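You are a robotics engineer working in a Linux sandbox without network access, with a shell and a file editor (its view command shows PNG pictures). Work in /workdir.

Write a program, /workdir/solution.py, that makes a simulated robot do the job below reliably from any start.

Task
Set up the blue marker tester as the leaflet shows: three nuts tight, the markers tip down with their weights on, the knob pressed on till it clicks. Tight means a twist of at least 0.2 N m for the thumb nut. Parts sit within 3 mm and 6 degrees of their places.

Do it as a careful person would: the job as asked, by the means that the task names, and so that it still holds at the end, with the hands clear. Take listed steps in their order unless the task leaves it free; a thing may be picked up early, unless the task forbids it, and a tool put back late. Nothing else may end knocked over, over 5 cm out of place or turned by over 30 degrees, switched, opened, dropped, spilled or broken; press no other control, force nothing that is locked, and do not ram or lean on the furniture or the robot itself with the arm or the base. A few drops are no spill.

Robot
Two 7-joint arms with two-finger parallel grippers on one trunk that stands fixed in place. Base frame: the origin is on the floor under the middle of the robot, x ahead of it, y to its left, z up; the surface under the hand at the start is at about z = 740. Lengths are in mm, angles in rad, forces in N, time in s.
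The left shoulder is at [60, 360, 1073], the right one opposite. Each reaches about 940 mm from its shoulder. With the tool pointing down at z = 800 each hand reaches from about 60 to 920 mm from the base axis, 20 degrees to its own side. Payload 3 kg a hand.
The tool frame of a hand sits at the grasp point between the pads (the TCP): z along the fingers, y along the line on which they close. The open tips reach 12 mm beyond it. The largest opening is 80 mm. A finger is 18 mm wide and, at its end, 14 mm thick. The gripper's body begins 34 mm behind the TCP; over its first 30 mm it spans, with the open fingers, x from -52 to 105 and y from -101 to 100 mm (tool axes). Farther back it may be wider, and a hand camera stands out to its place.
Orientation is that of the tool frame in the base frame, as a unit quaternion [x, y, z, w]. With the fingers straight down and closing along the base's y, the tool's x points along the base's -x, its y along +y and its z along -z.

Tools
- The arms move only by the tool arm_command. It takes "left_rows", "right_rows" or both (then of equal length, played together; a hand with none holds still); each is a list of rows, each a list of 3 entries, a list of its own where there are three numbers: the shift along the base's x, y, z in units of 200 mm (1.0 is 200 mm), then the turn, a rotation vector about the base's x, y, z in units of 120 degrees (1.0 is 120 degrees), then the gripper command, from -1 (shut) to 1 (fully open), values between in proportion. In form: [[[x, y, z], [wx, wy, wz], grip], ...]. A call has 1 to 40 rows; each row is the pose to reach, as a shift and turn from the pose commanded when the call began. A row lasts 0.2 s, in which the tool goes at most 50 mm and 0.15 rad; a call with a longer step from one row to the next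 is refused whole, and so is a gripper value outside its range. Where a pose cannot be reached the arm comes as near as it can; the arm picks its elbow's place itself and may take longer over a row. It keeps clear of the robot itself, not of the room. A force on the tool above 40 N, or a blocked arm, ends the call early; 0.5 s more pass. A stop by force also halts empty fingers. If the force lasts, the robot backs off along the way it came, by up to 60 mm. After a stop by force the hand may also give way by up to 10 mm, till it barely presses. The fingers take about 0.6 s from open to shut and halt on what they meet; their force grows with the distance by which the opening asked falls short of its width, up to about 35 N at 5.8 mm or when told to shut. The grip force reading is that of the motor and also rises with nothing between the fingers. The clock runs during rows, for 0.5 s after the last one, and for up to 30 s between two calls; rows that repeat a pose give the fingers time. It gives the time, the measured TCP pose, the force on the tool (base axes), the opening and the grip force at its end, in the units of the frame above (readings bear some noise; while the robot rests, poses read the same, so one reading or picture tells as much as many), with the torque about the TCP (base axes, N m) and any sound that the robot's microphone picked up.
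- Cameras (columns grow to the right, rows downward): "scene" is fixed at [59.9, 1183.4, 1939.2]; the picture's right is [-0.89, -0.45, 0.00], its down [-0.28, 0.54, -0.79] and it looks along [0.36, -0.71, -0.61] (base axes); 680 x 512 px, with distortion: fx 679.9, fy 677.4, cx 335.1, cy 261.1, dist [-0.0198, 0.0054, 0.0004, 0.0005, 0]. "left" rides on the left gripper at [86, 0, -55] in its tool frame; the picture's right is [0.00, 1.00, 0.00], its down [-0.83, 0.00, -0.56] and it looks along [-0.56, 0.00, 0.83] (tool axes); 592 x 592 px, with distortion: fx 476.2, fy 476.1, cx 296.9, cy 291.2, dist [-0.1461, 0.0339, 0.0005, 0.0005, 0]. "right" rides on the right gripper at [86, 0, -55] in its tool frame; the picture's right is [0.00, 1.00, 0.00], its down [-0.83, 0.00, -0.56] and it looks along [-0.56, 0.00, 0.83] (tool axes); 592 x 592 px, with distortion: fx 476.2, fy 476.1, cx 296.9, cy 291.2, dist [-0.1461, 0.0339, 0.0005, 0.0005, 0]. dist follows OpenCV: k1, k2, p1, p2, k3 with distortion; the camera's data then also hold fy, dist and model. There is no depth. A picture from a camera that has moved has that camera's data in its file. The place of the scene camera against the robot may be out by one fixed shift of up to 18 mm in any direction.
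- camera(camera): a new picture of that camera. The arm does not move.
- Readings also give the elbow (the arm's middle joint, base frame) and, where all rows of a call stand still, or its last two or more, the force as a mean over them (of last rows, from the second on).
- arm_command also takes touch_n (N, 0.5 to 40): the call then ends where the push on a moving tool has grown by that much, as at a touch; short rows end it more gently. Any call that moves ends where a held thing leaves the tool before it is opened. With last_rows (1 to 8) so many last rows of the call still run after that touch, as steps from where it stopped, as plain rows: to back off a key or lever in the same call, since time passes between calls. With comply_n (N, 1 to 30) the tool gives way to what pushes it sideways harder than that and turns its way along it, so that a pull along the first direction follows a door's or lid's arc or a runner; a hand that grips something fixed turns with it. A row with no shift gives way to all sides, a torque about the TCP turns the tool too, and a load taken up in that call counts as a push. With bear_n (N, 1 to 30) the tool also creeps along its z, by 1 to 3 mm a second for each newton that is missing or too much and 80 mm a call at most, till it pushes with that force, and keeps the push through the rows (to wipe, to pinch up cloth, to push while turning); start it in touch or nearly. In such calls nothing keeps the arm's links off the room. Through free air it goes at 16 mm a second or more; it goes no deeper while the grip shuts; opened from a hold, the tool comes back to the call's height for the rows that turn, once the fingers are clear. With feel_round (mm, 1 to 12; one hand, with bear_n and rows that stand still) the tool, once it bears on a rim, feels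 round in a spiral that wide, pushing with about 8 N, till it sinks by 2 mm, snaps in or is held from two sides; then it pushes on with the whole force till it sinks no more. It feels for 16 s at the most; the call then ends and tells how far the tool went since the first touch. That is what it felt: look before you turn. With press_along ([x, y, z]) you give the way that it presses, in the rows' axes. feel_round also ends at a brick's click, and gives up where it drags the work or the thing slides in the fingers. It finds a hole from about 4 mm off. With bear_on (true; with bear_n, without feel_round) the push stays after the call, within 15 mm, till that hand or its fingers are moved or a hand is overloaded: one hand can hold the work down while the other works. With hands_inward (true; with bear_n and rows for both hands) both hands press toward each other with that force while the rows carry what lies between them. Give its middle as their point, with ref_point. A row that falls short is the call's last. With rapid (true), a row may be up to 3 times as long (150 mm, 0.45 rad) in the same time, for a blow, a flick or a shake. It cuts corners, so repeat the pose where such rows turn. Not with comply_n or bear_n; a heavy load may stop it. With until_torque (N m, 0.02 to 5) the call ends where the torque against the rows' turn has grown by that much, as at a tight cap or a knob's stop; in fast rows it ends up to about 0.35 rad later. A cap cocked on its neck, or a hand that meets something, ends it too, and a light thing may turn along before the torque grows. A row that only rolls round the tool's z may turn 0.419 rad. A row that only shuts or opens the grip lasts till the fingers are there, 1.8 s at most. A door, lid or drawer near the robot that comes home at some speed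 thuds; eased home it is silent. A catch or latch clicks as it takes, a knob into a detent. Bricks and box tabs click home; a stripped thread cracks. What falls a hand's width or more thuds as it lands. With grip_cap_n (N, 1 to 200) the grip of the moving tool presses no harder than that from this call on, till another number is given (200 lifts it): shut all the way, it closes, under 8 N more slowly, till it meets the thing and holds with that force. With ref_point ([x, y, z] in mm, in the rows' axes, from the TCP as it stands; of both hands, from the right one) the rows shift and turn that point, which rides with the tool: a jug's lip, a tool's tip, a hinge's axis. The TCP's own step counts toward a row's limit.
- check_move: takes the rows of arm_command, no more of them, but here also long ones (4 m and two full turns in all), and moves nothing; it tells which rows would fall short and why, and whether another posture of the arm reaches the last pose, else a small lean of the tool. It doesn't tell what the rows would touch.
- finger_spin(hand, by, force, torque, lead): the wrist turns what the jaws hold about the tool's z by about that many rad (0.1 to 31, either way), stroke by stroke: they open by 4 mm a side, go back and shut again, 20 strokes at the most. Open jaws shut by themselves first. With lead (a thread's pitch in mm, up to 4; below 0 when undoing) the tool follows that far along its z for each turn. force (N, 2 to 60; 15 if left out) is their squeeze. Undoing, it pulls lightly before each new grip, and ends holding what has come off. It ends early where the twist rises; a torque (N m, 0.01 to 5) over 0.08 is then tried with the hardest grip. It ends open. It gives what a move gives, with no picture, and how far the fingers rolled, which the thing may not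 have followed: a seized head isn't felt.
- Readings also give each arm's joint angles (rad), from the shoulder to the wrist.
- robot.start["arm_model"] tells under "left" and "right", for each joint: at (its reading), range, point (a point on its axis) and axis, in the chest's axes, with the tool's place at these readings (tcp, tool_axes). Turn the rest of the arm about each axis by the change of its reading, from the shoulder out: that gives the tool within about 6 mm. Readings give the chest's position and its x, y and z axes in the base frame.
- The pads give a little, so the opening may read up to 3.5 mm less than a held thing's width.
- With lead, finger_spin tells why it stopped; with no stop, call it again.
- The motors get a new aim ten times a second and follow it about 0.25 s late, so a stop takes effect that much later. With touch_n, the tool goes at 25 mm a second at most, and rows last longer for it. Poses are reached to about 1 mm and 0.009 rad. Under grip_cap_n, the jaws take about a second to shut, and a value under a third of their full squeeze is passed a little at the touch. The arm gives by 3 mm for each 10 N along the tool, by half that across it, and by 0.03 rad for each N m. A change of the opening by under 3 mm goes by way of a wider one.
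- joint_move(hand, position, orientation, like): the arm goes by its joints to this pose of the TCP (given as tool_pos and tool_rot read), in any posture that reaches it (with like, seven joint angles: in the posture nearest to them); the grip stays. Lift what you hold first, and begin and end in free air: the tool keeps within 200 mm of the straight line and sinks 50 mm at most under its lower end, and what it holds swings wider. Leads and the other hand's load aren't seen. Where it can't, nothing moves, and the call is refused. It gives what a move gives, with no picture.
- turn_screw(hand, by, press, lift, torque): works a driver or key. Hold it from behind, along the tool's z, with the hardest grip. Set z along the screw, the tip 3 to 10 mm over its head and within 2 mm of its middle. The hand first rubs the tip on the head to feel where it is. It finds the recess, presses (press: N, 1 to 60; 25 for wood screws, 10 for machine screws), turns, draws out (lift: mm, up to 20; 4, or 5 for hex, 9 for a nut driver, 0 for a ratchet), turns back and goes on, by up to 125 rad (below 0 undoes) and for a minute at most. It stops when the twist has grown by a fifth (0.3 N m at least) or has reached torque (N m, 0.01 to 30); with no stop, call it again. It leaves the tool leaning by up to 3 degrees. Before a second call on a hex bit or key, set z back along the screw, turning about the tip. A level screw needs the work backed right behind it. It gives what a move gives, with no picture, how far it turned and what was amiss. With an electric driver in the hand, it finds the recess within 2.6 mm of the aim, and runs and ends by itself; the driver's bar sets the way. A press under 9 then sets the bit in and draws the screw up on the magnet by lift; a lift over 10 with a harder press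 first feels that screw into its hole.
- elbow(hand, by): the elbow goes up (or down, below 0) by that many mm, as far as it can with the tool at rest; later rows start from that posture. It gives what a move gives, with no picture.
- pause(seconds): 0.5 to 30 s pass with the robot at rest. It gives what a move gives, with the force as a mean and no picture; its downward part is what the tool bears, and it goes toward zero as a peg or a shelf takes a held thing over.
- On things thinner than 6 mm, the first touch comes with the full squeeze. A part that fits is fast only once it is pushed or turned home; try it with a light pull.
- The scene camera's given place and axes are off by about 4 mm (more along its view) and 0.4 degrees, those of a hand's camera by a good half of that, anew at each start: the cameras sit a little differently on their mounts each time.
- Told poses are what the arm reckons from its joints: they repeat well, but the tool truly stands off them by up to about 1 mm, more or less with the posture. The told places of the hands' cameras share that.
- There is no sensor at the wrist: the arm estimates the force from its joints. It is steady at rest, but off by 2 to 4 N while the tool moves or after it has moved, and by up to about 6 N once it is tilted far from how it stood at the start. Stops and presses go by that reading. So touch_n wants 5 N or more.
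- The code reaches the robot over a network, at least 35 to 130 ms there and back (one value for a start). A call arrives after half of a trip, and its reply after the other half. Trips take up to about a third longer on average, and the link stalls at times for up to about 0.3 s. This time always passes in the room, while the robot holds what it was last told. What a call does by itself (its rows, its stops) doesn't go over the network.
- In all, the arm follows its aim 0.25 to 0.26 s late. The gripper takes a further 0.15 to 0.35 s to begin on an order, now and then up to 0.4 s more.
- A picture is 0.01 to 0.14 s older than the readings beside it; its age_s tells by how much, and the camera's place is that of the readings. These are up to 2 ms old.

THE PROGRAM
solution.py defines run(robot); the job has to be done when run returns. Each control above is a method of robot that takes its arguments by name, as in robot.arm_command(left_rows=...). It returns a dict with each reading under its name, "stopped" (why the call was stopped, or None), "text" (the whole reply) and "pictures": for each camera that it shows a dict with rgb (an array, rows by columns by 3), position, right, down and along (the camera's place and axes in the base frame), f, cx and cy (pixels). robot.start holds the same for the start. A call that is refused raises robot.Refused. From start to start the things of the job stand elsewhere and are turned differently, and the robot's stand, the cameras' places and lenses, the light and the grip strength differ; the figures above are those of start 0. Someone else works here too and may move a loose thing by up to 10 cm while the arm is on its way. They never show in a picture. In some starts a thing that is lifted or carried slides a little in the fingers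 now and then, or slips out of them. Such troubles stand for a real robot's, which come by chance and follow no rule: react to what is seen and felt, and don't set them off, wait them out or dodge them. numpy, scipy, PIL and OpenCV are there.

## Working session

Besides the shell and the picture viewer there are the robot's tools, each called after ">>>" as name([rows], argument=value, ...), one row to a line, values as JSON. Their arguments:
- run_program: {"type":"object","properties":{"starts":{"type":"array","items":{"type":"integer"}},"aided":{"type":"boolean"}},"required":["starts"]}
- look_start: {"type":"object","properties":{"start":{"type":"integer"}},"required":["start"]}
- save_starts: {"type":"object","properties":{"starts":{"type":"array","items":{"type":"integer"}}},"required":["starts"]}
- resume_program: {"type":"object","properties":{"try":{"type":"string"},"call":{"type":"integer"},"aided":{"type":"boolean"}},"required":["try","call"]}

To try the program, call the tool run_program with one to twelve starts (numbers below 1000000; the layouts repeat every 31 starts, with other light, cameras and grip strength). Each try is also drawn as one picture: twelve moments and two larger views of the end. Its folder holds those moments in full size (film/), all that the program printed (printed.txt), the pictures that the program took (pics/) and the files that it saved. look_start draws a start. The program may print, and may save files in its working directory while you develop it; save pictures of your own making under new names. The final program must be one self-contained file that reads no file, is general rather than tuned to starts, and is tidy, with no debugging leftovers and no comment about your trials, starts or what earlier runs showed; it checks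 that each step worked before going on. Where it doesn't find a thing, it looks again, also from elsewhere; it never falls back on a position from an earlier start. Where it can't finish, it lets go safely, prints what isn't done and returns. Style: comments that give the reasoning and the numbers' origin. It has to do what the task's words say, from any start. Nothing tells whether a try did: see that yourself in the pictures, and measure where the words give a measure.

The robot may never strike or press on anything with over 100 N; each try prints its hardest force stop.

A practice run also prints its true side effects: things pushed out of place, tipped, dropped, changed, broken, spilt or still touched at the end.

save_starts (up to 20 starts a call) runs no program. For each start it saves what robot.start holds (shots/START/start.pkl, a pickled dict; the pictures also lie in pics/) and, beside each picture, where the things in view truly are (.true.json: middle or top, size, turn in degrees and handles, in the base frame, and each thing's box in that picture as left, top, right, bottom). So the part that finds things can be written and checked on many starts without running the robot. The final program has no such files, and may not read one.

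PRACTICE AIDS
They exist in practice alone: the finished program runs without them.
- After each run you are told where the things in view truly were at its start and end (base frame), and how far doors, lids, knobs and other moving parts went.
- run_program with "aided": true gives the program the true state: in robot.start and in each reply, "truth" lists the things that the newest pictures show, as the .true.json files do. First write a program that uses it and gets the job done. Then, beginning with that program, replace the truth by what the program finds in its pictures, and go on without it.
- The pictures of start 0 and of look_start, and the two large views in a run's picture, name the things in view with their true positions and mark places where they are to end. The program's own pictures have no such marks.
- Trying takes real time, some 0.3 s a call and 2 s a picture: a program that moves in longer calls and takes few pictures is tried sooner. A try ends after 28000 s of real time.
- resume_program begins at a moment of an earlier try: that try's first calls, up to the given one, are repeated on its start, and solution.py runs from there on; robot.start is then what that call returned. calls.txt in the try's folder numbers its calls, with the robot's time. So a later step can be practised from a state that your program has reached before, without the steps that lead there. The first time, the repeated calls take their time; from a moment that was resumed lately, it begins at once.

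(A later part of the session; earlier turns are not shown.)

>>> run_program(starts=[37,39,41,42,48,51,57,58,59,95,9,22], aided=true)

```text
start 37: the program ran to its end; ended at 1311 s after 564 calls; force stops 0; side effects: none; picture: runs/038_start37/film.png
truly, at the start (base frame, mm): thrust ring middle [627.0, 2.0, 752.0], turned -111.0 degrees; test disc middle [715.0, -320.0, 750.0], turned 21.0 degrees; pillar middle [770.0, 166.0, 785.0], turned -90.0 degrees; pillar middle [770.0, 120.0, 785.0], turned -90.0 degrees; bridge bar middle [599.0, -75.0, 745.0], turned -93.0 degrees; guide bush middle [486.0, 2.0, 755.0], turned 37.0 degrees; test marker middle [820.0, 122.0, 820.0], turned -90.0 degrees; load weight middle [723.0, 38.0, 760.0], turned -90.0 degrees; guide bush middle [729.0, 239.0, 755.0], turned -40.0 degrees; test marker middle [820.0, 74.0, 820.0], turned -90.0 degrees; load weight middle [532.0, 98.0, 754.0], turned 142.0 degrees; guide bush middle [556.0, 70.0, 753.0], turned -87.0 degrees; test marker middle [819.0, 167.0, 820.0], turned -90.0 degrees; load weight middle [514.0, -89.0, 754.0], turned 168.0 degrees; thumb nut middle [679.0, 277.0, 747.0], turned -11.0 degrees; thumb nut middle [580.0, 157.0, 753.0], turned 87.0 degrees
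truly, at the end (base frame, mm): test disc middle [750.0, -90.0, 800.0], turned 35.0 degrees; pillar middle [792.0, -178.0, 815.0], turned -15.0 degrees; pillar middle [792.0, -2.0, 815.0], turned -99.0 degrees; bridge bar middle [792.0, -90.0, 855.0], turned -90.0 degrees; guide bush middle [792.0, -90.0, 859.0], turned 26.0 degrees; test marker middle [791.0, -51.0, 862.0], turned -31.0 degrees; load weight middle [793.0, -133.0, 928.0], turned -121.0 degrees; guide bush middle [793.0, -130.0, 859.0], turned -88.0 degrees; test marker middle [791.0, -91.0, 862.0], turned -81.0 degrees; load weight middle [790.0, -91.0, 928.0], turned 126.0 degrees; guide bush middle [792.0, -50.0, 859.0], turned 134.0 degrees; test marker middle [792.0, -131.0, 862.0], turned -112.0 degrees; load weight middle [791.0, -51.0, 928.0], turned -162.0 degrees; thumb nut middle [792.0, -2.0, 867.0], turned -147.0 degrees; thumb nut middle [792.0, -178.0, 867.0], turned -117.0 degrees; thumb nut middle [750.0, -90.0, 817.0], turned 63.0 degrees
t1139 c460 G c +0.2 +0.3 | t -1.0 +0.1 | t +0.2 +0.3 | t +0.4 -0.4
t1268 c538 G c +0.3 +0.4 | t -0.3 -0.7 w -0.5 +3.3 =3.4 | t +0.0 -0.3 w -1.9 -1.0 =2.1 | t -0.5 +1.1 w +0.9 -2.3 =2.5
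t1305 c563 G c +0.3 +0.4 | t -0.3 -0.4 w -1.5 -0.3 =1.5 | t +0.1 -0.3 w -2.0 -1.0 =2.2 | t -0.5 +1.1 w +0.8 -2.3 =2.5
t1311 c564 The tester is set up.

start 39: the program ran to its end; ended at 1371 s after 713 calls; force stops 0; side effects: none; picture: runs/038_start39/film.png
truly, at the start (base frame, mm): thrust ring middle [482.0, 135.0, 745.0], turned -179.0 degrees; test disc middle [728.0, -323.0, 750.0], turned -98.0 degrees; pillar middle [720.0, 166.0, 785.0], turned -90.0 degrees; pillar middle [720.0, 120.0, 785.0], turned -90.0 degrees; bridge bar middle [568.0, -126.0, 745.0], turned -82.0 degrees; guide bush middle [723.0, 39.0, 755.0], turned -175.0 degrees; test marker middle [770.0, 119.0, 820.0], turned -90.0 degrees; load weight middle [650.0, 65.0, 764.0], turned 168.0 degrees; guide bush middle [516.0, 26.0, 755.0], turned 104.0 degrees; test marker middle [770.0, 73.0, 820.0], turned -90.0 degrees; load weight middle [643.0, 240.0, 754.0], turned -154.0 degrees; guide bush middle [419.0, -59.0, 755.0], turned -177.0 degrees; test marker middle [768.0, 166.0, 820.0], turned -90.0 degrees; load weight middle [831.0, 206.0, 754.0], turned 114.0 degrees; thumb nut middle [560.0, -98.0, 757.0], turned 177.0 degrees; thumb nut middle [723.0, 301.0, 747.0], turned -78.0 degrees
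truly, at the end (base frame, mm): test disc middle [700.0, -89.0, 800.0], turned -76.0 degrees; pillar middle [742.0, -177.0, 815.0], turned 83.0 degrees; pillar middle [742.0, -1.0, 815.0], turned -111.0 degrees; bridge bar middle [742.0, -89.0, 855.0], turned -90.0 degrees; guide bush middle [743.0, -130.0, 859.0], turned 161.0 degrees; test marker middle [741.0, -50.0, 862.0], turned -29.0 degrees; load weight middle [740.0, -49.0, 928.0], turned 146.0 degrees; guide bush middle [742.0, -50.0, 859.0], turned 93.0 degrees; test marker middle [743.0, -90.0, 862.0], turned -60.0 degrees; load weight middle [745.0, -130.0, 928.0], turned -161.0 degrees; guide bush middle [742.0, -90.0, 859.0], turned 168.0 degrees; test marker middle [743.0, -130.0, 862.0], turned -51.0 degrees; load weight middle [744.0, -90.0, 928.0], turned 143.0 degrees; thumb nut middle [700.0, -90.0, 817.0], turned 157.0 degrees; thumb nut middle [742.0, -178.0, 867.0], turned 92.0 degrees; thumb nut middle [742.0, -2.0, 867.0], turned 49.0 degrees
t108 c49 RAKE bush [723.6  39.4 755. ]
t997 c444 G c +0.2 +0.0 | t -1.4 +0.0 | t +0.0 -0.1 | t +0.1 +1.0
t1099 c509 G c +0.2 +0.1 | t -1.3 -0.1 w +3.7 +0.9 =3.8 | t +0.7 +0.3 w -2.7 -1.2 =2.9 | t +0.1 -1.0 w -1.2 +2.4 =2.7
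t1156 c555 G c +0.2 +0.1 | t -1.0 -0.4 w +0.7 +2.9 =3.0 | t +0.1 -2.5 w +2.3 +3.9 =4.6 | t +0.2 -1.0 w -1.8 +2.4 =3.0
t1242 c622 G c +0.2 +0.1 | t -0.8 -0.8 w +2.3 +2.9 =3.7 | t -0.1 -1.7 w +2.4 +2.9 =3.7 | t +0.1 -1.3 w -3.3 +1.4 =3.6
t1330 c687 G c +0.2 +0.1 | t -0.6 -0.4 w -1.9 +0.2 =1.9 | t -0.3 -1.2 w +1.7 -0.5 =1.8 | t +0.5 -1.1 w -3.2 +1.0 =3.3
t1365 c712 G c +0.1 +0.1 | t -0.7 -0.4 w -1.8 +0.2 =1.9 | t -0.2 -1.1 w +1.8 -0.5 =1.9 | t +0.1 -0.9 w +2.2 -0.3 =2.2
t1371 c713 The tester is set up.

start 41: the program ran to its end; ended at 1180 s after 528 calls; force stops 0; side effects: none; picture: runs/038_start41/film.png
truly, at the start (base frame, mm): thrust ring middle [628.0, -45.0, 745.0], turned 167.0 degrees; test disc middle [738.0, -322.0, 750.0], turned -142.0 degrees; pillar middle [770.0, 116.0, 785.0], turned -90.0 degrees; pillar middle [770.0, 70.0, 785.0], turned -90.0 degrees; bridge bar middle [517.0, -241.0, 745.0], turned -61.0 degrees; guide bush middle [529.0, -49.0, 755.0], turned -102.0 degrees; test marker middle [820.0, 69.0, 820.0], turned -90.0 degrees; load weight middle [844.0, 206.0, 754.0], turned -18.0 degrees; guide bush middle [728.0, 204.0, 755.0], turned -79.0 degrees; test marker middle [820.0, 23.0, 820.0], turned -90.0 degrees; load weight middle [432.0, 9.0, 754.0], turned -76.0 degrees; guide bush middle [651.0, 194.0, 755.0], turned -151.0 degrees; test marker middle [818.0, 116.0, 820.0], turned -90.0 degrees; load weight middle [502.0, -316.0, 753.0], turned 133.0 degrees; thumb nut middle [552.0, 224.0, 747.0], turned 106.0 degrees; thumb nut middle [497.0, 36.0, 747.0], turned 79.0 degrees
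truly, at the end (base frame, mm): test disc middle [750.0, -139.0, 800.0], turned -136.0 degrees; pillar middle [792.0, -228.0, 815.0], turned -45.0 degrees; pillar middle [792.0, -52.0, 815.0], turned -60.0 degrees; bridge bar middle [792.0, -140.0, 855.0], turned -90.0 degrees; guide bush middle [792.0, -100.0, 859.0], turned -106.0 degrees; test marker middle [792.0, -99.0, 862.0], turned -52.0 degrees; load weight middle [790.0, -138.0, 928.0], turned -55.0 degrees; guide bush middle [791.0, -180.0, 859.0], turned -103.0 degrees; test marker middle [791.0, -139.0, 862.0], turned -61.0 degrees; load weight middle [790.0, -98.0, 928.0], turned -77.0 degrees; guide bush middle [791.0, -140.0, 859.0], turned -131.0 degrees; test marker middle [791.0, -179.0, 862.0], turned -60.0 degrees; load weight middle [790.0, -179.0, 928.0], turned 130.0 degrees; thumb nut middle [792.0, -228.0, 867.0], turned 38.0 degrees; thumb nut middle [792.0, -52.0, 867.0], turned 26.0 degrees; thumb nut middle [750.0, -140.0, 817.0], turned 22.0 degrees
t24 c20 RAKE weight [852.1  71.2 763. ]
t107 c41 RAKE weight [852.6  99.8 753. ]
t128 c52 Looking again: the weight is not where it was.
t990 c421 G c +0.1 -0.4 | t -1.0 +0.6 | t -0.6 -0.2 | t -0.8 +0.3
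t1175 c527 G c +0.2 -0.5 | t +0.2 -0.4 w -1.5 +1.5 =2.1 | t +0.2 -0.3 w -2.1 +1.3 =2.5 | t -0.7 +0.3 w -1.9 +0.7 =2.0
t1180 c528 The tester is set up.

start 42: the program ran to its end; ended at 1239 s after 600 calls; force stops 0; side effects: none; picture: runs/038_start42/film.png
truly, at the start (base frame, mm): thrust ring middle [856.0, 109.0, 745.0], turned -22.0 degrees; test disc middle [714.0, -441.0, 750.0], turned -95.0 degrees; pillar middle [720.0, 66.0, 785.0], turned -90.0 degrees; pillar middle [720.0, 20.0, 785.0], turned -90.0 degrees; bridge bar middle [560.0, -190.0, 745.0], turned -90.0 degrees; guide bush middle [650.0, 36.0, 765.0], turned 137.0 degrees; test marker middle [770.0, 19.0, 820.0], turned -90.0 degrees; load weight middle [546.0, 26.0, 764.0], turned -153.0 degrees; guide bush middle [502.0, -305.0, 755.0], turned 109.0 degrees; test marker middle [770.0, -27.0, 820.0], turned -90.0 degrees; load weight middle [799.0, 194.0, 754.0], turned -46.0 degrees; guide bush middle [500.0, -119.0, 755.0], turned 142.0 degrees; test marker middle [768.0, 66.0, 820.0], turned -90.0 degrees; load weight middle [602.0, -154.0, 754.0], turned -53.0 degrees; thumb nut middle [440.0, -129.0, 747.0], turned 1.0 degrees; thumb nut middle [487.0, -176.0, 747.0], turned 178.0 degrees
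truly, at the end (base frame, mm): test disc middle [700.0, -190.0, 800.0], turned 24.0 degrees; pillar middle [742.0, -278.0, 815.0], turned -164.0 degrees; pillar middle [742.0, -102.0, 815.0], turned -8.0 degrees; bridge bar middle [742.0, -190.0, 855.0], turned -90.0 degrees; guide bush middle [743.0, -230.0, 859.0], turned 147.0 degrees; test marker middle [741.0, -150.0, 862.0], turned -106.0 degrees; load weight middle [740.0, -149.0, 928.0], turned 147.0 degrees; guide bush middle [742.0, -190.0, 859.0], turned 117.0 degrees; test marker middle [741.0, -189.0, 862.0], turned -132.0 degrees; load weight middle [740.0, -189.0, 928.0], turned -137.0 degrees; guide bush middle [742.0, -150.0, 859.0], turned 126.0 degrees; test marker middle [743.0, -230.0, 862.0], turned -69.0 degrees; load weight middle [744.0, -230.0, 928.0], turned -61.0 degrees; thumb nut middle [742.0, -102.0, 867.0], turned -12.0 degrees; thumb nut middle [700.0, -190.0, 817.0], turned 149.0 degrees; thumb nut middle [742.0, -278.0, 867.0], turned 27.0 degrees
t23 c20 RAKE ring [856.3 108.3 745. ]
t896 c401 G c +0.2 -0.1 | t -0.3 +0.0 | t -1.0 +0.2 | t +0.3 -1.1
t913 c409 Looking again: the weight slipped out of the right hand.
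t976 c437 G c +0.2 -0.1 | t -0.2 +0.0 | t -1.0 +0.2 | t +0.3 -1.1
t1091 c500 Looking again: the weight slipped out of the right hand.
t1162 c547 G c +0.2 -0.1 | t -0.6 +0.2 w -2.2 +0.6 =2.3 | t -0.2 +0.2 w -2.1 +1.5 =2.5 | t -0.3 -0.3 w +1.6 -2.5 =3.0
t1201 c574 G c +0.2 -0.1 | t -0.5 +0.2 w -2.0 +0.5 =2.1 | t -0.3 +0.2 w -2.0 +1.5 =2.5 | t +2.1 -0.8 w -3.8 +0.3 =3.9
t1233 c599 G c +0.3 -0.1 | t -0.5 +0.2 w -2.3 +0.5 =2.4 | t -0.2 +0.2 w -2.2 +1.5 =2.6 | t +0.3 -0.6 w +1.9 -0.2 =1.9
t1239 c600 The tester is set up.

start 48: the program ran to its end; ended at 1108 s after 512 calls; force stops 0; side effects: none; picture: runs/038_start48/film.png
truly, at the start (base frame, mm): thrust ring middle [592.0, 224.0, 745.0], turned -50.0 degrees; test disc middle [707.0, -376.0, 750.0], turned 87.0 degrees; pillar middle [720.0, 116.0, 785.0], turned -90.0 degrees; pillar middle [720.0, 70.0, 785.0], turned -90.0 degrees; bridge bar middle [554.0, -256.0, 745.0], turned -93.0 degrees; guide bush middle [647.0, 190.0, 755.0], turned -52.0 degrees; test marker middle [770.0, 70.0, 820.0], turned -90.0 degrees; load weight middle [469.0, -119.0, 754.0], turned -62.0 degrees; guide bush middle [513.0, 159.0, 755.0], turned 180.0 degrees; test marker middle [770.0, 24.0, 820.0], turned -90.0 degrees; load weight middle [527.0, -44.0, 754.0], turned 49.0 degrees; guide bush middle [567.0, -266.0, 765.0], turned -19.0 degrees; test marker middle [768.0, 116.0, 820.0], turned -90.0 degrees; load weight middle [703.0, -13.0, 760.0], turned -156.0 degrees; thumb nut middle [460.0, 37.0, 747.0], turned -146.0 degrees; thumb nut middle [427.0, -54.0, 747.0], turned -67.0 degrees
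truly, at the end (base frame, mm): test disc middle [700.0, -140.0, 800.0], turned 97.0 degrees; bridge bar middle [742.0, -140.0, 855.0], turned -90.0 degrees; guide bush middle [742.0, -180.0, 859.0], turned 150.0 degrees; test marker middle [742.0, -141.0, 862.0], turned -61.0 degrees; test marker middle [742.0, -181.0, 862.0], turned -51.0 degrees; load weight middle [743.0, -182.0, 928.0], turned -147.0 degrees; thumb nut middle [742.0, -228.0, 867.0], turned 146.0 degrees; speed knob middle [642.0, -222.0, 789.0], turned -8.0 degrees; ink core middle [590.0, -504.0, 794.0], turned -90.0 degrees; marker barrel middle [590.0, -552.0, 790.0], turned -90.0 degrees; ink core middle [640.0, -504.0, 794.0], turned -90.0 degrees; wiper tray middle [585.0, 540.0, 755.0], turned -90.0 degrees; marker barrel middle [640.0, -552.0, 790.0], turned -90.0 degrees; ink core middle [690.0, -504.0, 794.0], turned -90.0 degrees; marker barrel middle [690.0, -552.0, 790.0], turned -90.0 degrees; barrel holder middle [665.0, -528.0, 752.0], turned -90.0 degrees
t116 c53 Looking again: the knob is not where it was.
t918 c406 G c -0.2 +0.2 | t -1.4 -0.6 | t -0.3 +0.1 | t -0.1 -0.9
t1067 c486 G c -0.2 +0.3 | t +0.9 -0.8 w -3.0 -0.9 =3.1 | t -0.2 -0.1 w -0.2 -2.4 =2.4 | t -0.4 -0.5 w +0.9 -2.3 =2.5
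t1102 c511 G c -0.2 +0.3 | t -0.8 -0.2 w +0.4 -1.5 =1.5 | t -0.0 +0.1 w -0.1 -2.4 =2.4 | t -0.4 -0.5 w +0.9 -2.3 =2.5
t1108 c512 The tester is set up.

start 51: the program ran to its end; ended at 1574 s after 726 calls; force stops 0; side effects: none; picture: runs/038_start51/film.png
truly, at the start (base frame, mm): thrust ring middle [628.0, -35.0, 752.0], turned 66.0 degrees; test disc middle [686.0, -373.0, 750.0], turned 102.0 degrees; pillar middle [770.0, 116.0, 785.0], turned -90.0 degrees; pillar middle [770.0, 70.0, 785.0], turned -90.0 degrees; bridge bar middle [610.0, -140.0, 745.0], turned -90.0 degrees; guide bush middle [505.0, -153.0, 755.0], turned -66.0 degrees; test marker middle [820.0, 69.0, 820.0], turned -90.0 degrees; load weight middle [509.0, 108.0, 754.0], turned 81.0 degrees; guide bush middle [767.0, 246.0, 755.0], turned 150.0 degrees; test marker middle [820.0, 23.0, 820.0], turned -90.0 degrees; load weight middle [597.0, -194.0, 764.0], turned 143.0 degrees; guide bush middle [526.0, -228.0, 755.0], turned -30.0 degrees; test marker middle [818.0, 116.0, 820.0], turned -90.0 degrees; load weight middle [562.0, -130.0, 753.0], turned -90.0 degrees; thumb nut middle [787.0, 167.0, 747.0], turned -135.0 degrees; thumb nut middle [705.0, 203.0, 747.0], turned 148.0 degrees
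truly, at the end (base frame, mm): test disc middle [750.0, -140.0, 800.0], turned 139.0 degrees; pillar middle [792.0, -228.0, 815.0], turned -8.0 degrees; pillar middle [792.0, -52.0, 815.0], turned -19.0 degrees; bridge bar middle [792.0, -140.0, 855.0], turned -90.0 degrees; guide bush middle [792.0, -139.0, 859.0], turned -73.0 degrees; test marker middle [792.0, -101.0, 862.0], turned -37.0 degrees; load weight middle [792.0, -137.0, 928.0], turned 54.0 degrees; guide bush middle [792.0, -180.0, 859.0], turned 39.0 degrees; test marker middle [792.0, -139.0, 862.0], turned -61.0 degrees; load weight middle [792.0, -102.0, 928.0], turned 168.0 degrees; guide bush middle [793.0, -101.0, 859.0], turned -24.0 degrees; test marker middle [793.0, -180.0, 862.0], turned -62.0 degrees; load weight middle [794.0, -178.0, 928.0], turned -35.0 degrees; thumb nut middle [792.0, -52.0, 867.0], turned -122.0 degrees; thumb nut middle [792.0, -228.0, 867.0], turned 91.0 degrees; thumb nut middle [750.0, -140.0, 817.0], turned -122.0 degrees
t829 c349 Looking again: the bush slipped out of the left hand.
t1102 c487 G c +0.0 -0.3 | t -0.9 +0.3 | t -0.1 +0.5 | t +0.1 +0.8
t1119 c495 Looking again: the weight slipped out of the right hand.
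t1178 c523 G c +0.0 -0.3 | t -1.0 +0.2 | t -0.1 +0.5 | t -0.1 +0.7
t1186 c527 Looking again: the weight is not where it was.
t1249 c553 G c -0.0 -0.4 | t -1.1 +0.3 | t -0.2 +0.4 | t -0.1 +0.8
t1297 c580 Looking again: the weight slipped out of the right hand.
t1493 c675 G c +0.0 -0.4 | t +0.9 -2.0 w -2.0 +1.8 =2.7 | t +0.3 -0.4 w -0.3 +2.5 =2.5 | t -0.1 -2.7 w +0.0 +3.0 =3.0
t1530 c700 G c +0.0 -0.3 | t +0.9 -2.0 w -2.1 +1.9 =2.9 | t +0.3 -0.5 w -0.4 +2.6 =2.7 | t -0.1 -2.1 w +1.8 +1.5 =2.4
t1568 c725 G c +0.0 -0.4 | t +0.7 -1.0 w -0.1 -2.7 =2.7 | t +0.3 -0.5 w -0.5 +2.6 =2.6 | t -0.1 -2.1 w +1.8 +1.4 =2.3
t1574 c726 The tester is set up.

start 57: the program ran to its end; ended at 1638 s after 731 calls; force stops 0; side effects: none; picture: runs/038_start57/film.png
truly, at the start (base frame, mm): thrust ring middle [843.0, 219.0, 745.0], turned 157.0 degrees; test disc middle [711.0, -332.0, 750.0], turned -163.0 degrees; pillar middle [720.0, 166.0, 785.0], turned -90.0 degrees; pillar middle [720.0, 120.0, 785.0], turned -90.0 degrees; bridge bar middle [556.0, -150.0, 745.0], turned -86.0 degrees; guide bush middle [672.0, 37.0, 755.0], turned -176.0 degrees; test marker middle [770.0, 119.0, 820.0], turned -90.0 degrees; load weight middle [469.0, 38.0, 754.0], turned -72.0 degrees; guide bush middle [740.0, 289.0, 755.0], turned -160.0 degrees; test marker middle [770.0, 73.0, 820.0], turned -90.0 degrees; load weight middle [433.0, -157.0, 754.0], turned 171.0 degrees; guide bush middle [578.0, 6.0, 755.0], turned 9.0 degrees; test marker middle [768.0, 166.0, 820.0], turned -90.0 degrees; load weight middle [583.0, 94.0, 764.0], turned -157.0 degrees; thumb nut middle [523.0, 11.0, 747.0], turned 5.0 degrees; thumb nut middle [453.0, 167.0, 747.0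], turned -56.0 degrees
truly, at the end (base frame, mm): test disc middle [700.0, -90.0, 800.0], turned 116.0 degrees; pillar middle [742.0, -178.0, 815.0], turned 82.0 degrees; pillar middle [742.0, -2.0, 815.0], turned -106.0 degrees; bridge bar middle [742.0, -90.0, 855.0], turned -90.0 degrees; guide bush middle [741.0, -90.0, 859.0], turned 170.0 degrees; test marker middle [743.0, -50.0, 862.0], turned -37.0 degrees; load weight middle [739.0, -89.0, 928.0], turned -73.0 degrees; guide bush middle [742.0, -130.0, 859.0], turned 88.0 degrees; test marker middle [741.0, -90.0, 862.0], turned -64.0 degrees; load weight middle [742.0, -127.0, 928.0], turned 164.0 degrees; guide bush middle [742.0, -50.0, 859.0], turned 48.0 degrees; test marker middle [742.0, -129.0, 862.0], turned -30.0 degrees; load weight middle [745.0, -50.0, 928.0], turned 143.0 degrees; thumb nut middle [700.0, -90.0, 817.0], turned 12.0 degrees; thumb nut middle [742.0, -178.0, 867.0], turned -114.0 degrees; thumb nut middle [742.0, -2.0, 867.0], turned 85.0 degrees
t120 c54 RAKE bush [673.4  35.4 755. ]
t281 c118 Looking again: the knob doesn't go home.
t1268 c488 G c -0.3 -0.2 | t +0.7 +0.5 | t -0.2 +0.8 | t -0.3 +1.0
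t1369 c553 G c -0.4 -0.3 | t -1.2 -1.5 w +1.6 +2.1 =2.6 | t -1.3 -1.9 w +0.9 +3.1 =3.2 | t -0.5 -0.5 w -0.0 +2.1 =2.1
t1410 c582 G c -0.4 -0.3 | t -1.3 -1.5 w +1.6 +2.2 =2.7 | t -1.3 -2.1 w +1.1 +2.6 =2.9 | t -0.6 -0.6 w -0.1 +2.1 =2.1
t1477 c628 G c -0.5 -0.3 | t -1.4 -1.3 w +2.1 -0.0 =2.1 | t -1.6 -1.7 w +2.6 +2.3 =3.5 | t -0.5 -0.6 w +0.0 +2.2 =2.2
t1518 c655 G c -0.5 -0.3 | t -1.3 -1.3 w +2.1 -0.0 =2.1 | t -2.0 -1.9 w +2.2 +1.9 =2.9 | t -0.6 -0.7 w -0.2 +2.3 =2.3
t1554 c680 G c -0.5 -0.3 | t -1.3 -1.2 w +2.3 +0.1 =2.3 | t -1.7 -0.5 w -0.5 -3.0 =3.0 | t -0.5 -0.6 w -0.1 +2.3 =2.3
t1593 c705 G c -0.5 -0.3 | t -1.4 -1.2 w +2.4 -0.0 =2.4 | t -1.0 -1.8 w -1.1 +2.8 =3.0 | t -0.5 -0.7 w -0.2 +2.4 =2.4
t1632 c730 G c -0.5 -0.3 | t -1.4 -1.2 w +2.5 +0.0 =2.6 | t +0.1 -1.4 w -3.2 +0.3 =3.2 | t -0.5 -0.7 w +0.0 +2.4 =2.4
t1638 c731 All is fitted, but a weight may be over 3 mm off its place.

start 58: the program ran to its end; ended at 1222 s after 604 calls; force stops 0; side effects: none; picture: runs/038_start58/film.png
truly, at the start (base frame, mm): thrust ring middle [488.0, 120.0, 745.0], turned 18.0 degrees; test disc middle [598.0, -364.0, 750.0], turned 64.0 degrees; pillar middle [766.0, 130.0, 785.0], turned -89.0 degrees; pillar middle [767.0, 84.0, 785.0], turned -89.0 degrees; bridge bar middle [597.0, -115.0, 745.0], turned -89.0 degrees; guide bush middle [636.0, -212.0, 755.0], turned -17.0 degrees; test marker middle [817.0, 84.0, 820.0], turned -89.0 degrees; load weight middle [909.0, 185.0, 754.0], turned -63.0 degrees; guide bush middle [538.0, 32.0, 755.0], turned 40.0 degrees; test marker middle [818.0, 38.0, 820.0], turned -89.0 degrees; load weight middle [624.0, 206.0, 754.0], turned 140.0 degrees; guide bush middle [474.0, -147.0, 755.0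], turned -171.0 degrees; test marker middle [814.0, 131.0, 820.0], turned -89.0 degrees; load weight middle [652.0, -115.0, 754.0], turned -38.0 degrees; thumb nut middle [507.0, -60.0, 747.0], turned -36.0 degrees; thumb nut middle [501.0, -209.0, 747.0], turned -135.0 degrees
truly, at the end (base frame, mm): test disc middle [750.0, -140.0, 800.0], turned 83.0 degrees; bridge bar middle [792.0, -140.0, 855.0], turned -90.0 degrees; test marker middle [791.0, -100.0, 862.0], turned -59.0 degrees; load weight middle [794.0, -179.0, 928.0], turned -93.0 degrees; test marker middle [793.0, -141.0, 862.0], turned -61.0 degrees; thumb nut middle [750.0, -140.0, 817.0], turned -41.0 degrees; speed knob middle [692.0, -222.0, 789.0], turned 75.0 degrees; ink core middle [640.0, -504.0, 794.0], turned -90.0 degrees; marker barrel middle [640.0, -552.0, 790.0], turned -90.0 degrees; ink core middle [690.0, -504.0, 794.0], turned -90.0 degrees; marker barrel middle [690.0, -552.0, 790.0], turned -90.0 degrees; ink core middle [740.0, -504.0, 794.0], turned -90.0 degrees; marker barrel middle [740.0, -552.0, 790.0], turned -90.0 degrees; barrel holder middle [715.0, -528.0, 752.0], turned -90.0 degrees
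t876 c383 G c +0.1 -0.1 | t -0.5 +0.8 | t -0.3 -1.1 | t -1.1 +1.3
t1008 c461 G c +0.2 -0.1 | t -0.4 -0.4 w +1.0 +2.3 =2.5 | t -1.0 +0.8 w +0.3 -2.9 =2.9 | t +0.4 -0.7 w -1.6 +2.2 =2.7
t1075 c507 G c +0.1 -0.1 | t -0.4 -0.4 w +1.0 +2.3 =2.5 | t +1.3 -2.4 w -3.1 +4.3 =5.3 | t +0.6 -0.7 w -1.5 +2.5 =2.9
t1141 c553 G c +0.2 -0.1 | t -0.2 -0.4 w +1.3 +2.5 =2.8 | t +0.2 -0.7 w +1.4 -1.9 =2.4 | t +0.1 -0.9 w +2.1 +0.4 =2.1
t1179 c578 G c +0.1 -0.1 | t -0.9 +0.1 w +0.1 -3.0 =3.0 | t -0.0 -0.7 w +1.2 -2.1 =2.4 | t +0.0 -0.9 w +2.1 +0.4 =2.1
t1216 c603 G c +0.2 -0.0 | t +1.0 -0.9 w -2.3 +0.7 =2.4 | t +0.1 -0.7 w +1.1 -1.9 =2.2 | t +0.0 -0.9 w +2.0 +0.6 =2.1
t1222 c604 The tester is set up.

start 59: the program ran to its end; ended at 1873 s after 840 calls; force stops 0; side effects: none; picture: runs/038_start59/film.png
truly, at the start (base frame, mm): thrust ring middle [490.0, 131.0, 745.0], turned 34.0 degrees; test disc middle [692.0, -300.0, 750.0], turned 89.0 degrees; pillar middle [720.0, 166.0, 785.0], turned -90.0 degrees; pillar middle [720.0, 120.0, 785.0], turned -90.0 degrees; bridge bar middle [494.0, -82.0, 745.0], turned 73.0 degrees; guide bush middle [453.0, -73.0, 753.0], turned -89.0 degrees; test marker middle [770.0, 119.0, 820.0], turned -90.0 degrees; load weight middle [577.0, -62.0, 754.0], turned 158.0 degrees; guide bush middle [902.0, 198.0, 755.0], turned 10.0 degrees; test marker middle [770.0, 73.0, 820.0], turned -90.0 degrees; load weight middle [420.0, 126.0, 754.0], turned -7.0 degrees; guide bush middle [453.0, 63.0, 755.0], turned 38.0 degrees; test marker middle [768.0, 166.0, 820.0], turned -90.0 degrees; load weight middle [777.0, 240.0, 754.0], turned -4.0 degrees; thumb nut middle [604.0, 281.0, 747.0], turned -64.0 degrees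; thumb nut middle [519.0, 12.0, 757.0], turned 146.0 degrees
truly, at the end (base frame, mm): test disc middle [700.0, -90.0, 800.0], turned 111.0 degrees; pillar middle [742.0, -178.0, 815.0], turned 100.0 degrees; pillar middle [742.0, -1.0, 815.0], turned 158.0 degrees; bridge bar middle [742.0, -89.0, 855.0], turned 90.0 degrees; guide bush middle [742.0, -49.0, 859.0], turned 39.0 degrees; test marker middle [741.0, -50.0, 862.0], turned -80.0 degrees; load weight middle [741.0, -132.0, 928.0], turned -98.0 degrees; guide bush middle [742.0, -130.0, 859.0], turned -5.0 degrees; test marker middle [742.0, -90.0, 862.0], turned -79.0 degrees; load weight middle [742.0, -91.0, 928.0], turned 16.0 degrees; guide bush middle [742.0, -90.0, 859.0], turned 13.0 degrees; test marker middle [742.0, -130.0, 862.0], turned -143.0 degrees; load weight middle [740.0, -50.0, 928.0], turned -7.0 degrees; thumb nut middle [742.0, -178.0, 867.0], turned -81.0 degrees; thumb nut middle [742.0, -2.0, 867.0], turned 140.0 degrees; thumb nut middle [700.0, -90.0, 817.0], turned 130.0 degrees
t427 c184 Looking again: the pillar slipped out of the right hand.
t819 c330 Looking again: the bush is not where it was.
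t1086 c469 G c +0.2 +0.4 | t -0.6 -0.1 | t -0.5 -0.3 | t -0.0 +1.2
t1101 c477 Looking again: the weight slipped out of the right hand.
t1127 c498 RAKE weight [ 572.9 -103.7  753. ]
t1235 c530 RAKE weight [ 556.1 -115.7  753. ]
t1297 c551 RAKE weight [ 556.1 -115.6  753. ]
t1361 c572 RAKE weight [ 556.  -115.7  753. ]
t1422 c593 RAKE weight [ 555.9 -115.7  753. ]
t1498 c620 Looking again: the weight slipped out of the right hand.
t1561 c648 G c +0.2 +0.4 | t -0.6 -0.1 | t +0.1 +0.5 | t -0.0 -0.1
t1719 c741 G c +0.2 +0.5 | t +3.8 +3.2 w -6.5 -4.6 =8.0 | t -0.1 -0.2 w -1.5 -1.3 =2.0 | t -0.2 +0.0 w -1.2 -2.0 =2.3
t1761 c770 G c +0.2 +0.5 | t -0.3 -0.0 w +2.0 +2.6 =3.3 | t -0.4 -0.2 w -2.7 +1.5 =3.0 | t -0.2 +0.2 w -1.0 -2.0 =2.3
t1826 c814 G c +0.2 +0.5 | t -0.3 -0.7 w -1.9 +0.0 =1.9 | t +0.4 -0.1 w -3.0 +1.1 =3.2 | t -0.1 +0.1 w -1.0 -2.0 =2.3
t1867 c839 G c +0.2 +0.4 | t -0.3 -0.7 w -2.1 -0.0 =2.1 | t -0.1 -0.2 w -0.2 -1.8 =1.8 | t -0.2 +0.1 w -1.0 -2.1 =2.4
t1873 c840 The tester is set up.

start 95: the program ran to its end; ended at 1205 s after 631 calls; force stops 0; side effects: none; picture: runs/038_start95/film.png
truly, at the start (base frame, mm): thrust ring middle [597.0, -195.0, 745.0], turned -85.0 degrees; test disc middle [723.0, -423.0, 750.0], turned 173.0 degrees; pillar middle [734.0, 15.0, 785.0], turned -91.0 degrees; pillar middle [734.0, -31.0, 785.0], turned -91.0 degrees; bridge bar middle [458.0, -335.0, 745.0], turned 113.0 degrees; test marker middle [784.0, -33.0, 820.0], turned -91.0 degrees; guide bush middle [439.0, -327.0, 765.0], turned 134.0 degrees; test marker middle [783.0, -79.0, 820.0], turned -91.0 degrees; test marker middle [783.0, 14.0, 820.0], turned -91.0 degrees; load weight middle [546.0, -376.0, 754.0], turned -8.0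 degrees; thumb nut middle [560.0, -304.0, 747.0], turned -150.0 degrees; thumb nut middle [494.0, -194.0, 747.0], turned 170.0 degrees; thumb nut middle [542.0, -174.0, 747.0], turned -33.0 degrees; speed knob middle [504.0, -567.0, 749.0], turned 105.0 degrees; ink core middle [590.0, -604.0, 794.0], turned -90.0 degrees; wiper tray middle [585.0, 440.0, 755.0], turned -90.0 degrees
truly, at the end (base frame, mm): thrust ring middle [700.0, -240.0, 785.0], turned -33.0 degrees; test disc middle [700.0, -240.0, 800.0], turned -165.0 degrees; pillar middle [742.0, -328.0, 815.0], turned 151.0 degrees; pillar middle [742.0, -152.0, 815.0], turned 171.0 degrees; bridge bar middle [742.0, -240.0, 855.0], turned 90.0 degrees; guide bush middle [742.0, -240.0, 859.0], turned -57.0 degrees; test marker middle [743.0, -199.0, 862.0], turned -97.0 degrees; load weight middle [743.0, -282.0, 928.0], turned 1.0 degrees; guide bush middle [742.0, -200.0, 859.0], turned 142.0 degrees; test marker middle [742.0, -239.0, 862.0], turned -89.0 degrees; load weight middle [742.0, -238.0, 928.0], turned 174.0 degrees; guide bush middle [742.0, -281.0, 859.0], turned 36.0 degrees; test marker middle [743.0, -281.0, 862.0], turned -72.0 degrees; load weight middle [743.0, -198.0, 928.0], turned 68.0 degrees; thumb nut middle [700.0, -240.0, 817.0], turned -128.0 degrees; thumb nut middle [742.0, -328.0, 867.0], turned 131.0 degrees
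t142 c71 Looking again: the knob doesn't go home.
t203 c103 Looking again: the knob slipped out of the right hand.
t957 c454 G c -0.2 -0.1 | t -1.0 +0.2 | t -0.9 +0.1 | t -0.3 -1.0
t1046 c517 G c -0.2 -0.2 | t +0.1 -0.0 w -3.6 +0.5 =3.6 | t -0.7 +0.6 w -3.0 -0.8 =3.2 | t -0.6 -0.9 w +0.2 -2.9 =2.9
t1129 c580 G c -0.2 -0.2 | t -0.5 -0.0 w +0.9 +1.7 =1.9 | t -0.9 -0.1 w -0.1 +1.5 =1.5 | t -0.5 -1.1 w -1.6 -2.6 =3.0
t1164 c605 G c -0.3 -0.2 | t -0.3 -0.1 w +0.8 +1.8 =2.0 | t -0.7 -0.1 w -0.6 +1.7 =1.8 | t -0.3 -0.9 w -0.5 -3.0 =3.1
t1200 c630 G c -0.2 -0.2 | t -0.5 -0.1 w +0.9 +1.8 =2.0 | t -0.9 -0.2 w -0.5 +1.7 =1.8 | t +0.1 -0.8 w +1.3 -2.0 =2.4
t1205 c631 The tester is set up.

start 9: the program ran to its end; ended at 1488 s after 703 calls; force stops 0; side effects: none; picture: runs/038_start9/film.png
truly, at the start (base frame, mm): thrust ring middle [564.0, -71.0, 755.0], turned 37.0 degrees; test disc middle [724.0, -336.0, 750.0], turned -180.0 degrees; pillar middle [720.0, 166.0, 785.0], turned -90.0 degrees; pillar middle [720.0, 120.0, 785.0], turned -90.0 degrees; bridge bar middle [560.0, -90.0, 745.0], turned -90.0 degrees; guide bush middle [492.0, 49.0, 755.0], turned -28.0 degrees; test marker middle [770.0, 119.0, 820.0], turned -90.0 degrees; load weight middle [758.0, 251.0, 754.0], turned -170.0 degrees; guide bush middle [536.0, -286.0, 753.0], turned 142.0 degrees; test marker middle [770.0, 73.0, 820.0], turned -90.0 degrees; load weight middle [858.0, 173.0, 754.0], turned 76.0 degrees; guide bush middle [444.0, -106.0, 755.0], turned 95.0 degrees; test marker middle [768.0, 166.0, 820.0], turned -90.0 degrees; load weight middle [603.0, 6.0, 754.0], turned -114.0 degrees; thumb nut middle [450.0, -16.0, 747.0], turned 42.0 degrees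; thumb nut middle [443.0, 147.0, 747.0], turned 47.0 degrees
truly, at the end (base frame, mm): test disc middle [701.0, -90.0, 800.0], turned -155.0 degrees; pillar middle [742.0, -177.0, 815.0], turned -105.0 degrees; pillar middle [742.0, -2.0, 815.0], turned -16.0 degrees; bridge bar middle [742.0, -90.0, 855.0], turned -90.0 degrees; guide bush middle [742.0, -50.0, 859.0], turned -52.0 degrees; test marker middle [741.0, -50.0, 862.0], turned -46.0 degrees; load weight middle [739.0, -135.0, 927.0], turned 160.0 degrees; guide bush middle [742.0, -130.0, 860.0], turned 85.0 degrees; test marker middle [742.0, -89.0, 862.0], turned -77.0 degrees; load weight middle [741.0, -84.0, 927.0], turned 24.0 degrees; guide bush middle [742.0, -89.0, 860.0], turned 88.0 degrees; test marker middle [741.0, -131.0, 862.0], turned -45.0 degrees; load weight middle [740.0, -49.0, 928.0], turned -70.0 degrees; thumb nut middle [742.0, -2.0, 867.0], turned 32.0 degrees; thumb nut middle [742.0, -178.0, 867.0], turned -12.0 degrees; thumb nut middle [700.0, -90.0, 817.0], turned 88.0 degrees
t191 c94 Looking again: the disc slipped out of the right hand.
t246 c120 Looking again: the disc is not where it was.
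t1034 c455 G c +0.1 -0.1 | t -0.4 -0.7 | t -0.4 -0.9 | t -0.8 -0.8
t1139 c522 G c +0.1 -0.0 | t -0.1 -0.3 w -2.5 -1.4 =2.9 | t -0.2 +1.3 w -1.1 -3.4 =3.6 | t +0.5 +2.2 w -3.5 -5.0 =6.1
t1192 c562 Looking again: the weight is not where it was.
t1215 c581 Looking again: no weight is to be seen.
t1256 c601 Looking again: no weight is to be seen.
t1298 c621 Looking again: no weight is to be seen.
t1340 c641 Looking again: no weight is to be seen.
t1382 c661 Looking again: no way to get at the weight.
t1424 c681 Looking again: no weight is to be seen.
t1465 c701 Looking again: no weight is to be seen.
t1488 c703 Not done: the middle weight.

start 22: the program ran to its end; ended at 1577 s after 658 calls; force stops 0; side effects: none; picture: runs/038_start22/film.png
truly, at the start (base frame, mm): thrust ring middle [627.0, -124.0, 755.0], turned -86.0 degrees; test disc middle [753.0, -309.0, 750.0], turned -111.0 degrees; pillar middle [770.0, 166.0, 785.0], turned -90.0 degrees; pillar middle [770.0, 120.0, 785.0], turned -90.0 degrees; bridge bar middle [610.0, -90.0, 745.0], turned -90.0 degrees; guide bush middle [613.0, 234.0, 755.0], turned -83.0 degrees; test marker middle [820.0, 119.0, 820.0], turned -90.0 degrees; load weight middle [647.0, -4.0, 753.0], turned 91.0 degrees; guide bush middle [695.0, 40.0, 761.0], turned -160.0 degrees; test marker middle [820.0, 73.0, 820.0], turned -90.0 degrees; load weight middle [490.0, -21.0, 754.0], turned -30.0 degrees; guide bush middle [859.0, 58.0, 755.0], turned -75.0 degrees; test marker middle [818.0, 166.0, 820.0], turned -90.0 degrees; load weight middle [911.0, 274.0, 754.0], turned 50.0 degrees; thumb nut middle [558.0, -184.0, 747.0], turned 135.0 degrees; thumb nut middle [552.0, 20.0, 747.0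], turned 148.0 degrees
truly, at the end (base frame, mm): test disc middle [750.0, -90.0, 800.0], turned -96.0 degrees; pillar middle [792.0, -178.0, 815.0], turned -45.0 degrees; pillar middle [792.0, -1.0, 815.0], turned -75.0 degrees; bridge bar middle [792.0, -90.0, 855.0], turned -90.0 degrees; guide bush middle [792.0, -90.0, 859.0], turned -74.0 degrees; test marker middle [863.0, -25.0, 748.0], turned -177.0 degrees; load weight middle [647.0, -4.0, 753.0], turned 91.0 degrees; guide bush middle [791.0, -50.0, 859.0], turned 171.0 degrees; test marker middle [821.0, 73.0, 820.0], turned -90.0 degrees; guide bush middle [792.0, -130.0, 859.0], turned 81.0 degrees; test marker middle [819.0, 167.0, 820.0], turned -89.0 degrees; load weight middle [911.0, 274.0, 754.0], turned 50.0 degrees; thumb nut middle [750.0, -90.0, 817.0], turned 112.0 degrees; thumb nut middle [792.0, -2.0, 867.0], turned 75.0 degrees; thumb nut middle [792.0, -178.0, 867.0], turned 118.0 degrees; speed knob middle [692.0, -172.0, 789.0], turned -143.0 degrees
t134 c63 RAKE bush [858.7  58.1 754.9]
t207 c92 RAKE bush [859.9 152.4 754.9]
t905 c354 Looking again: the nut slipped out of the right hand.
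t1273 c517 Looking again: the marker is not where it was.
t1296 c536 Looking again: no way to get at the marker.
t1357 c556 Looking again: no way to get at the marker.
t1400 c576 Looking again: no way to get at the marker.
t1444 c596 Looking again: no way to get at the marker.
t1482 c616 Looking again: no way to get at the marker.
t1520 c636 Looking again: no way to get at the marker.
t1558 c656 Looking again: no way to get at the marker.
t1577 c658 Not done: the black marker, the blue marker, the red marker, the left weight, the middle weight, the right weight.
```

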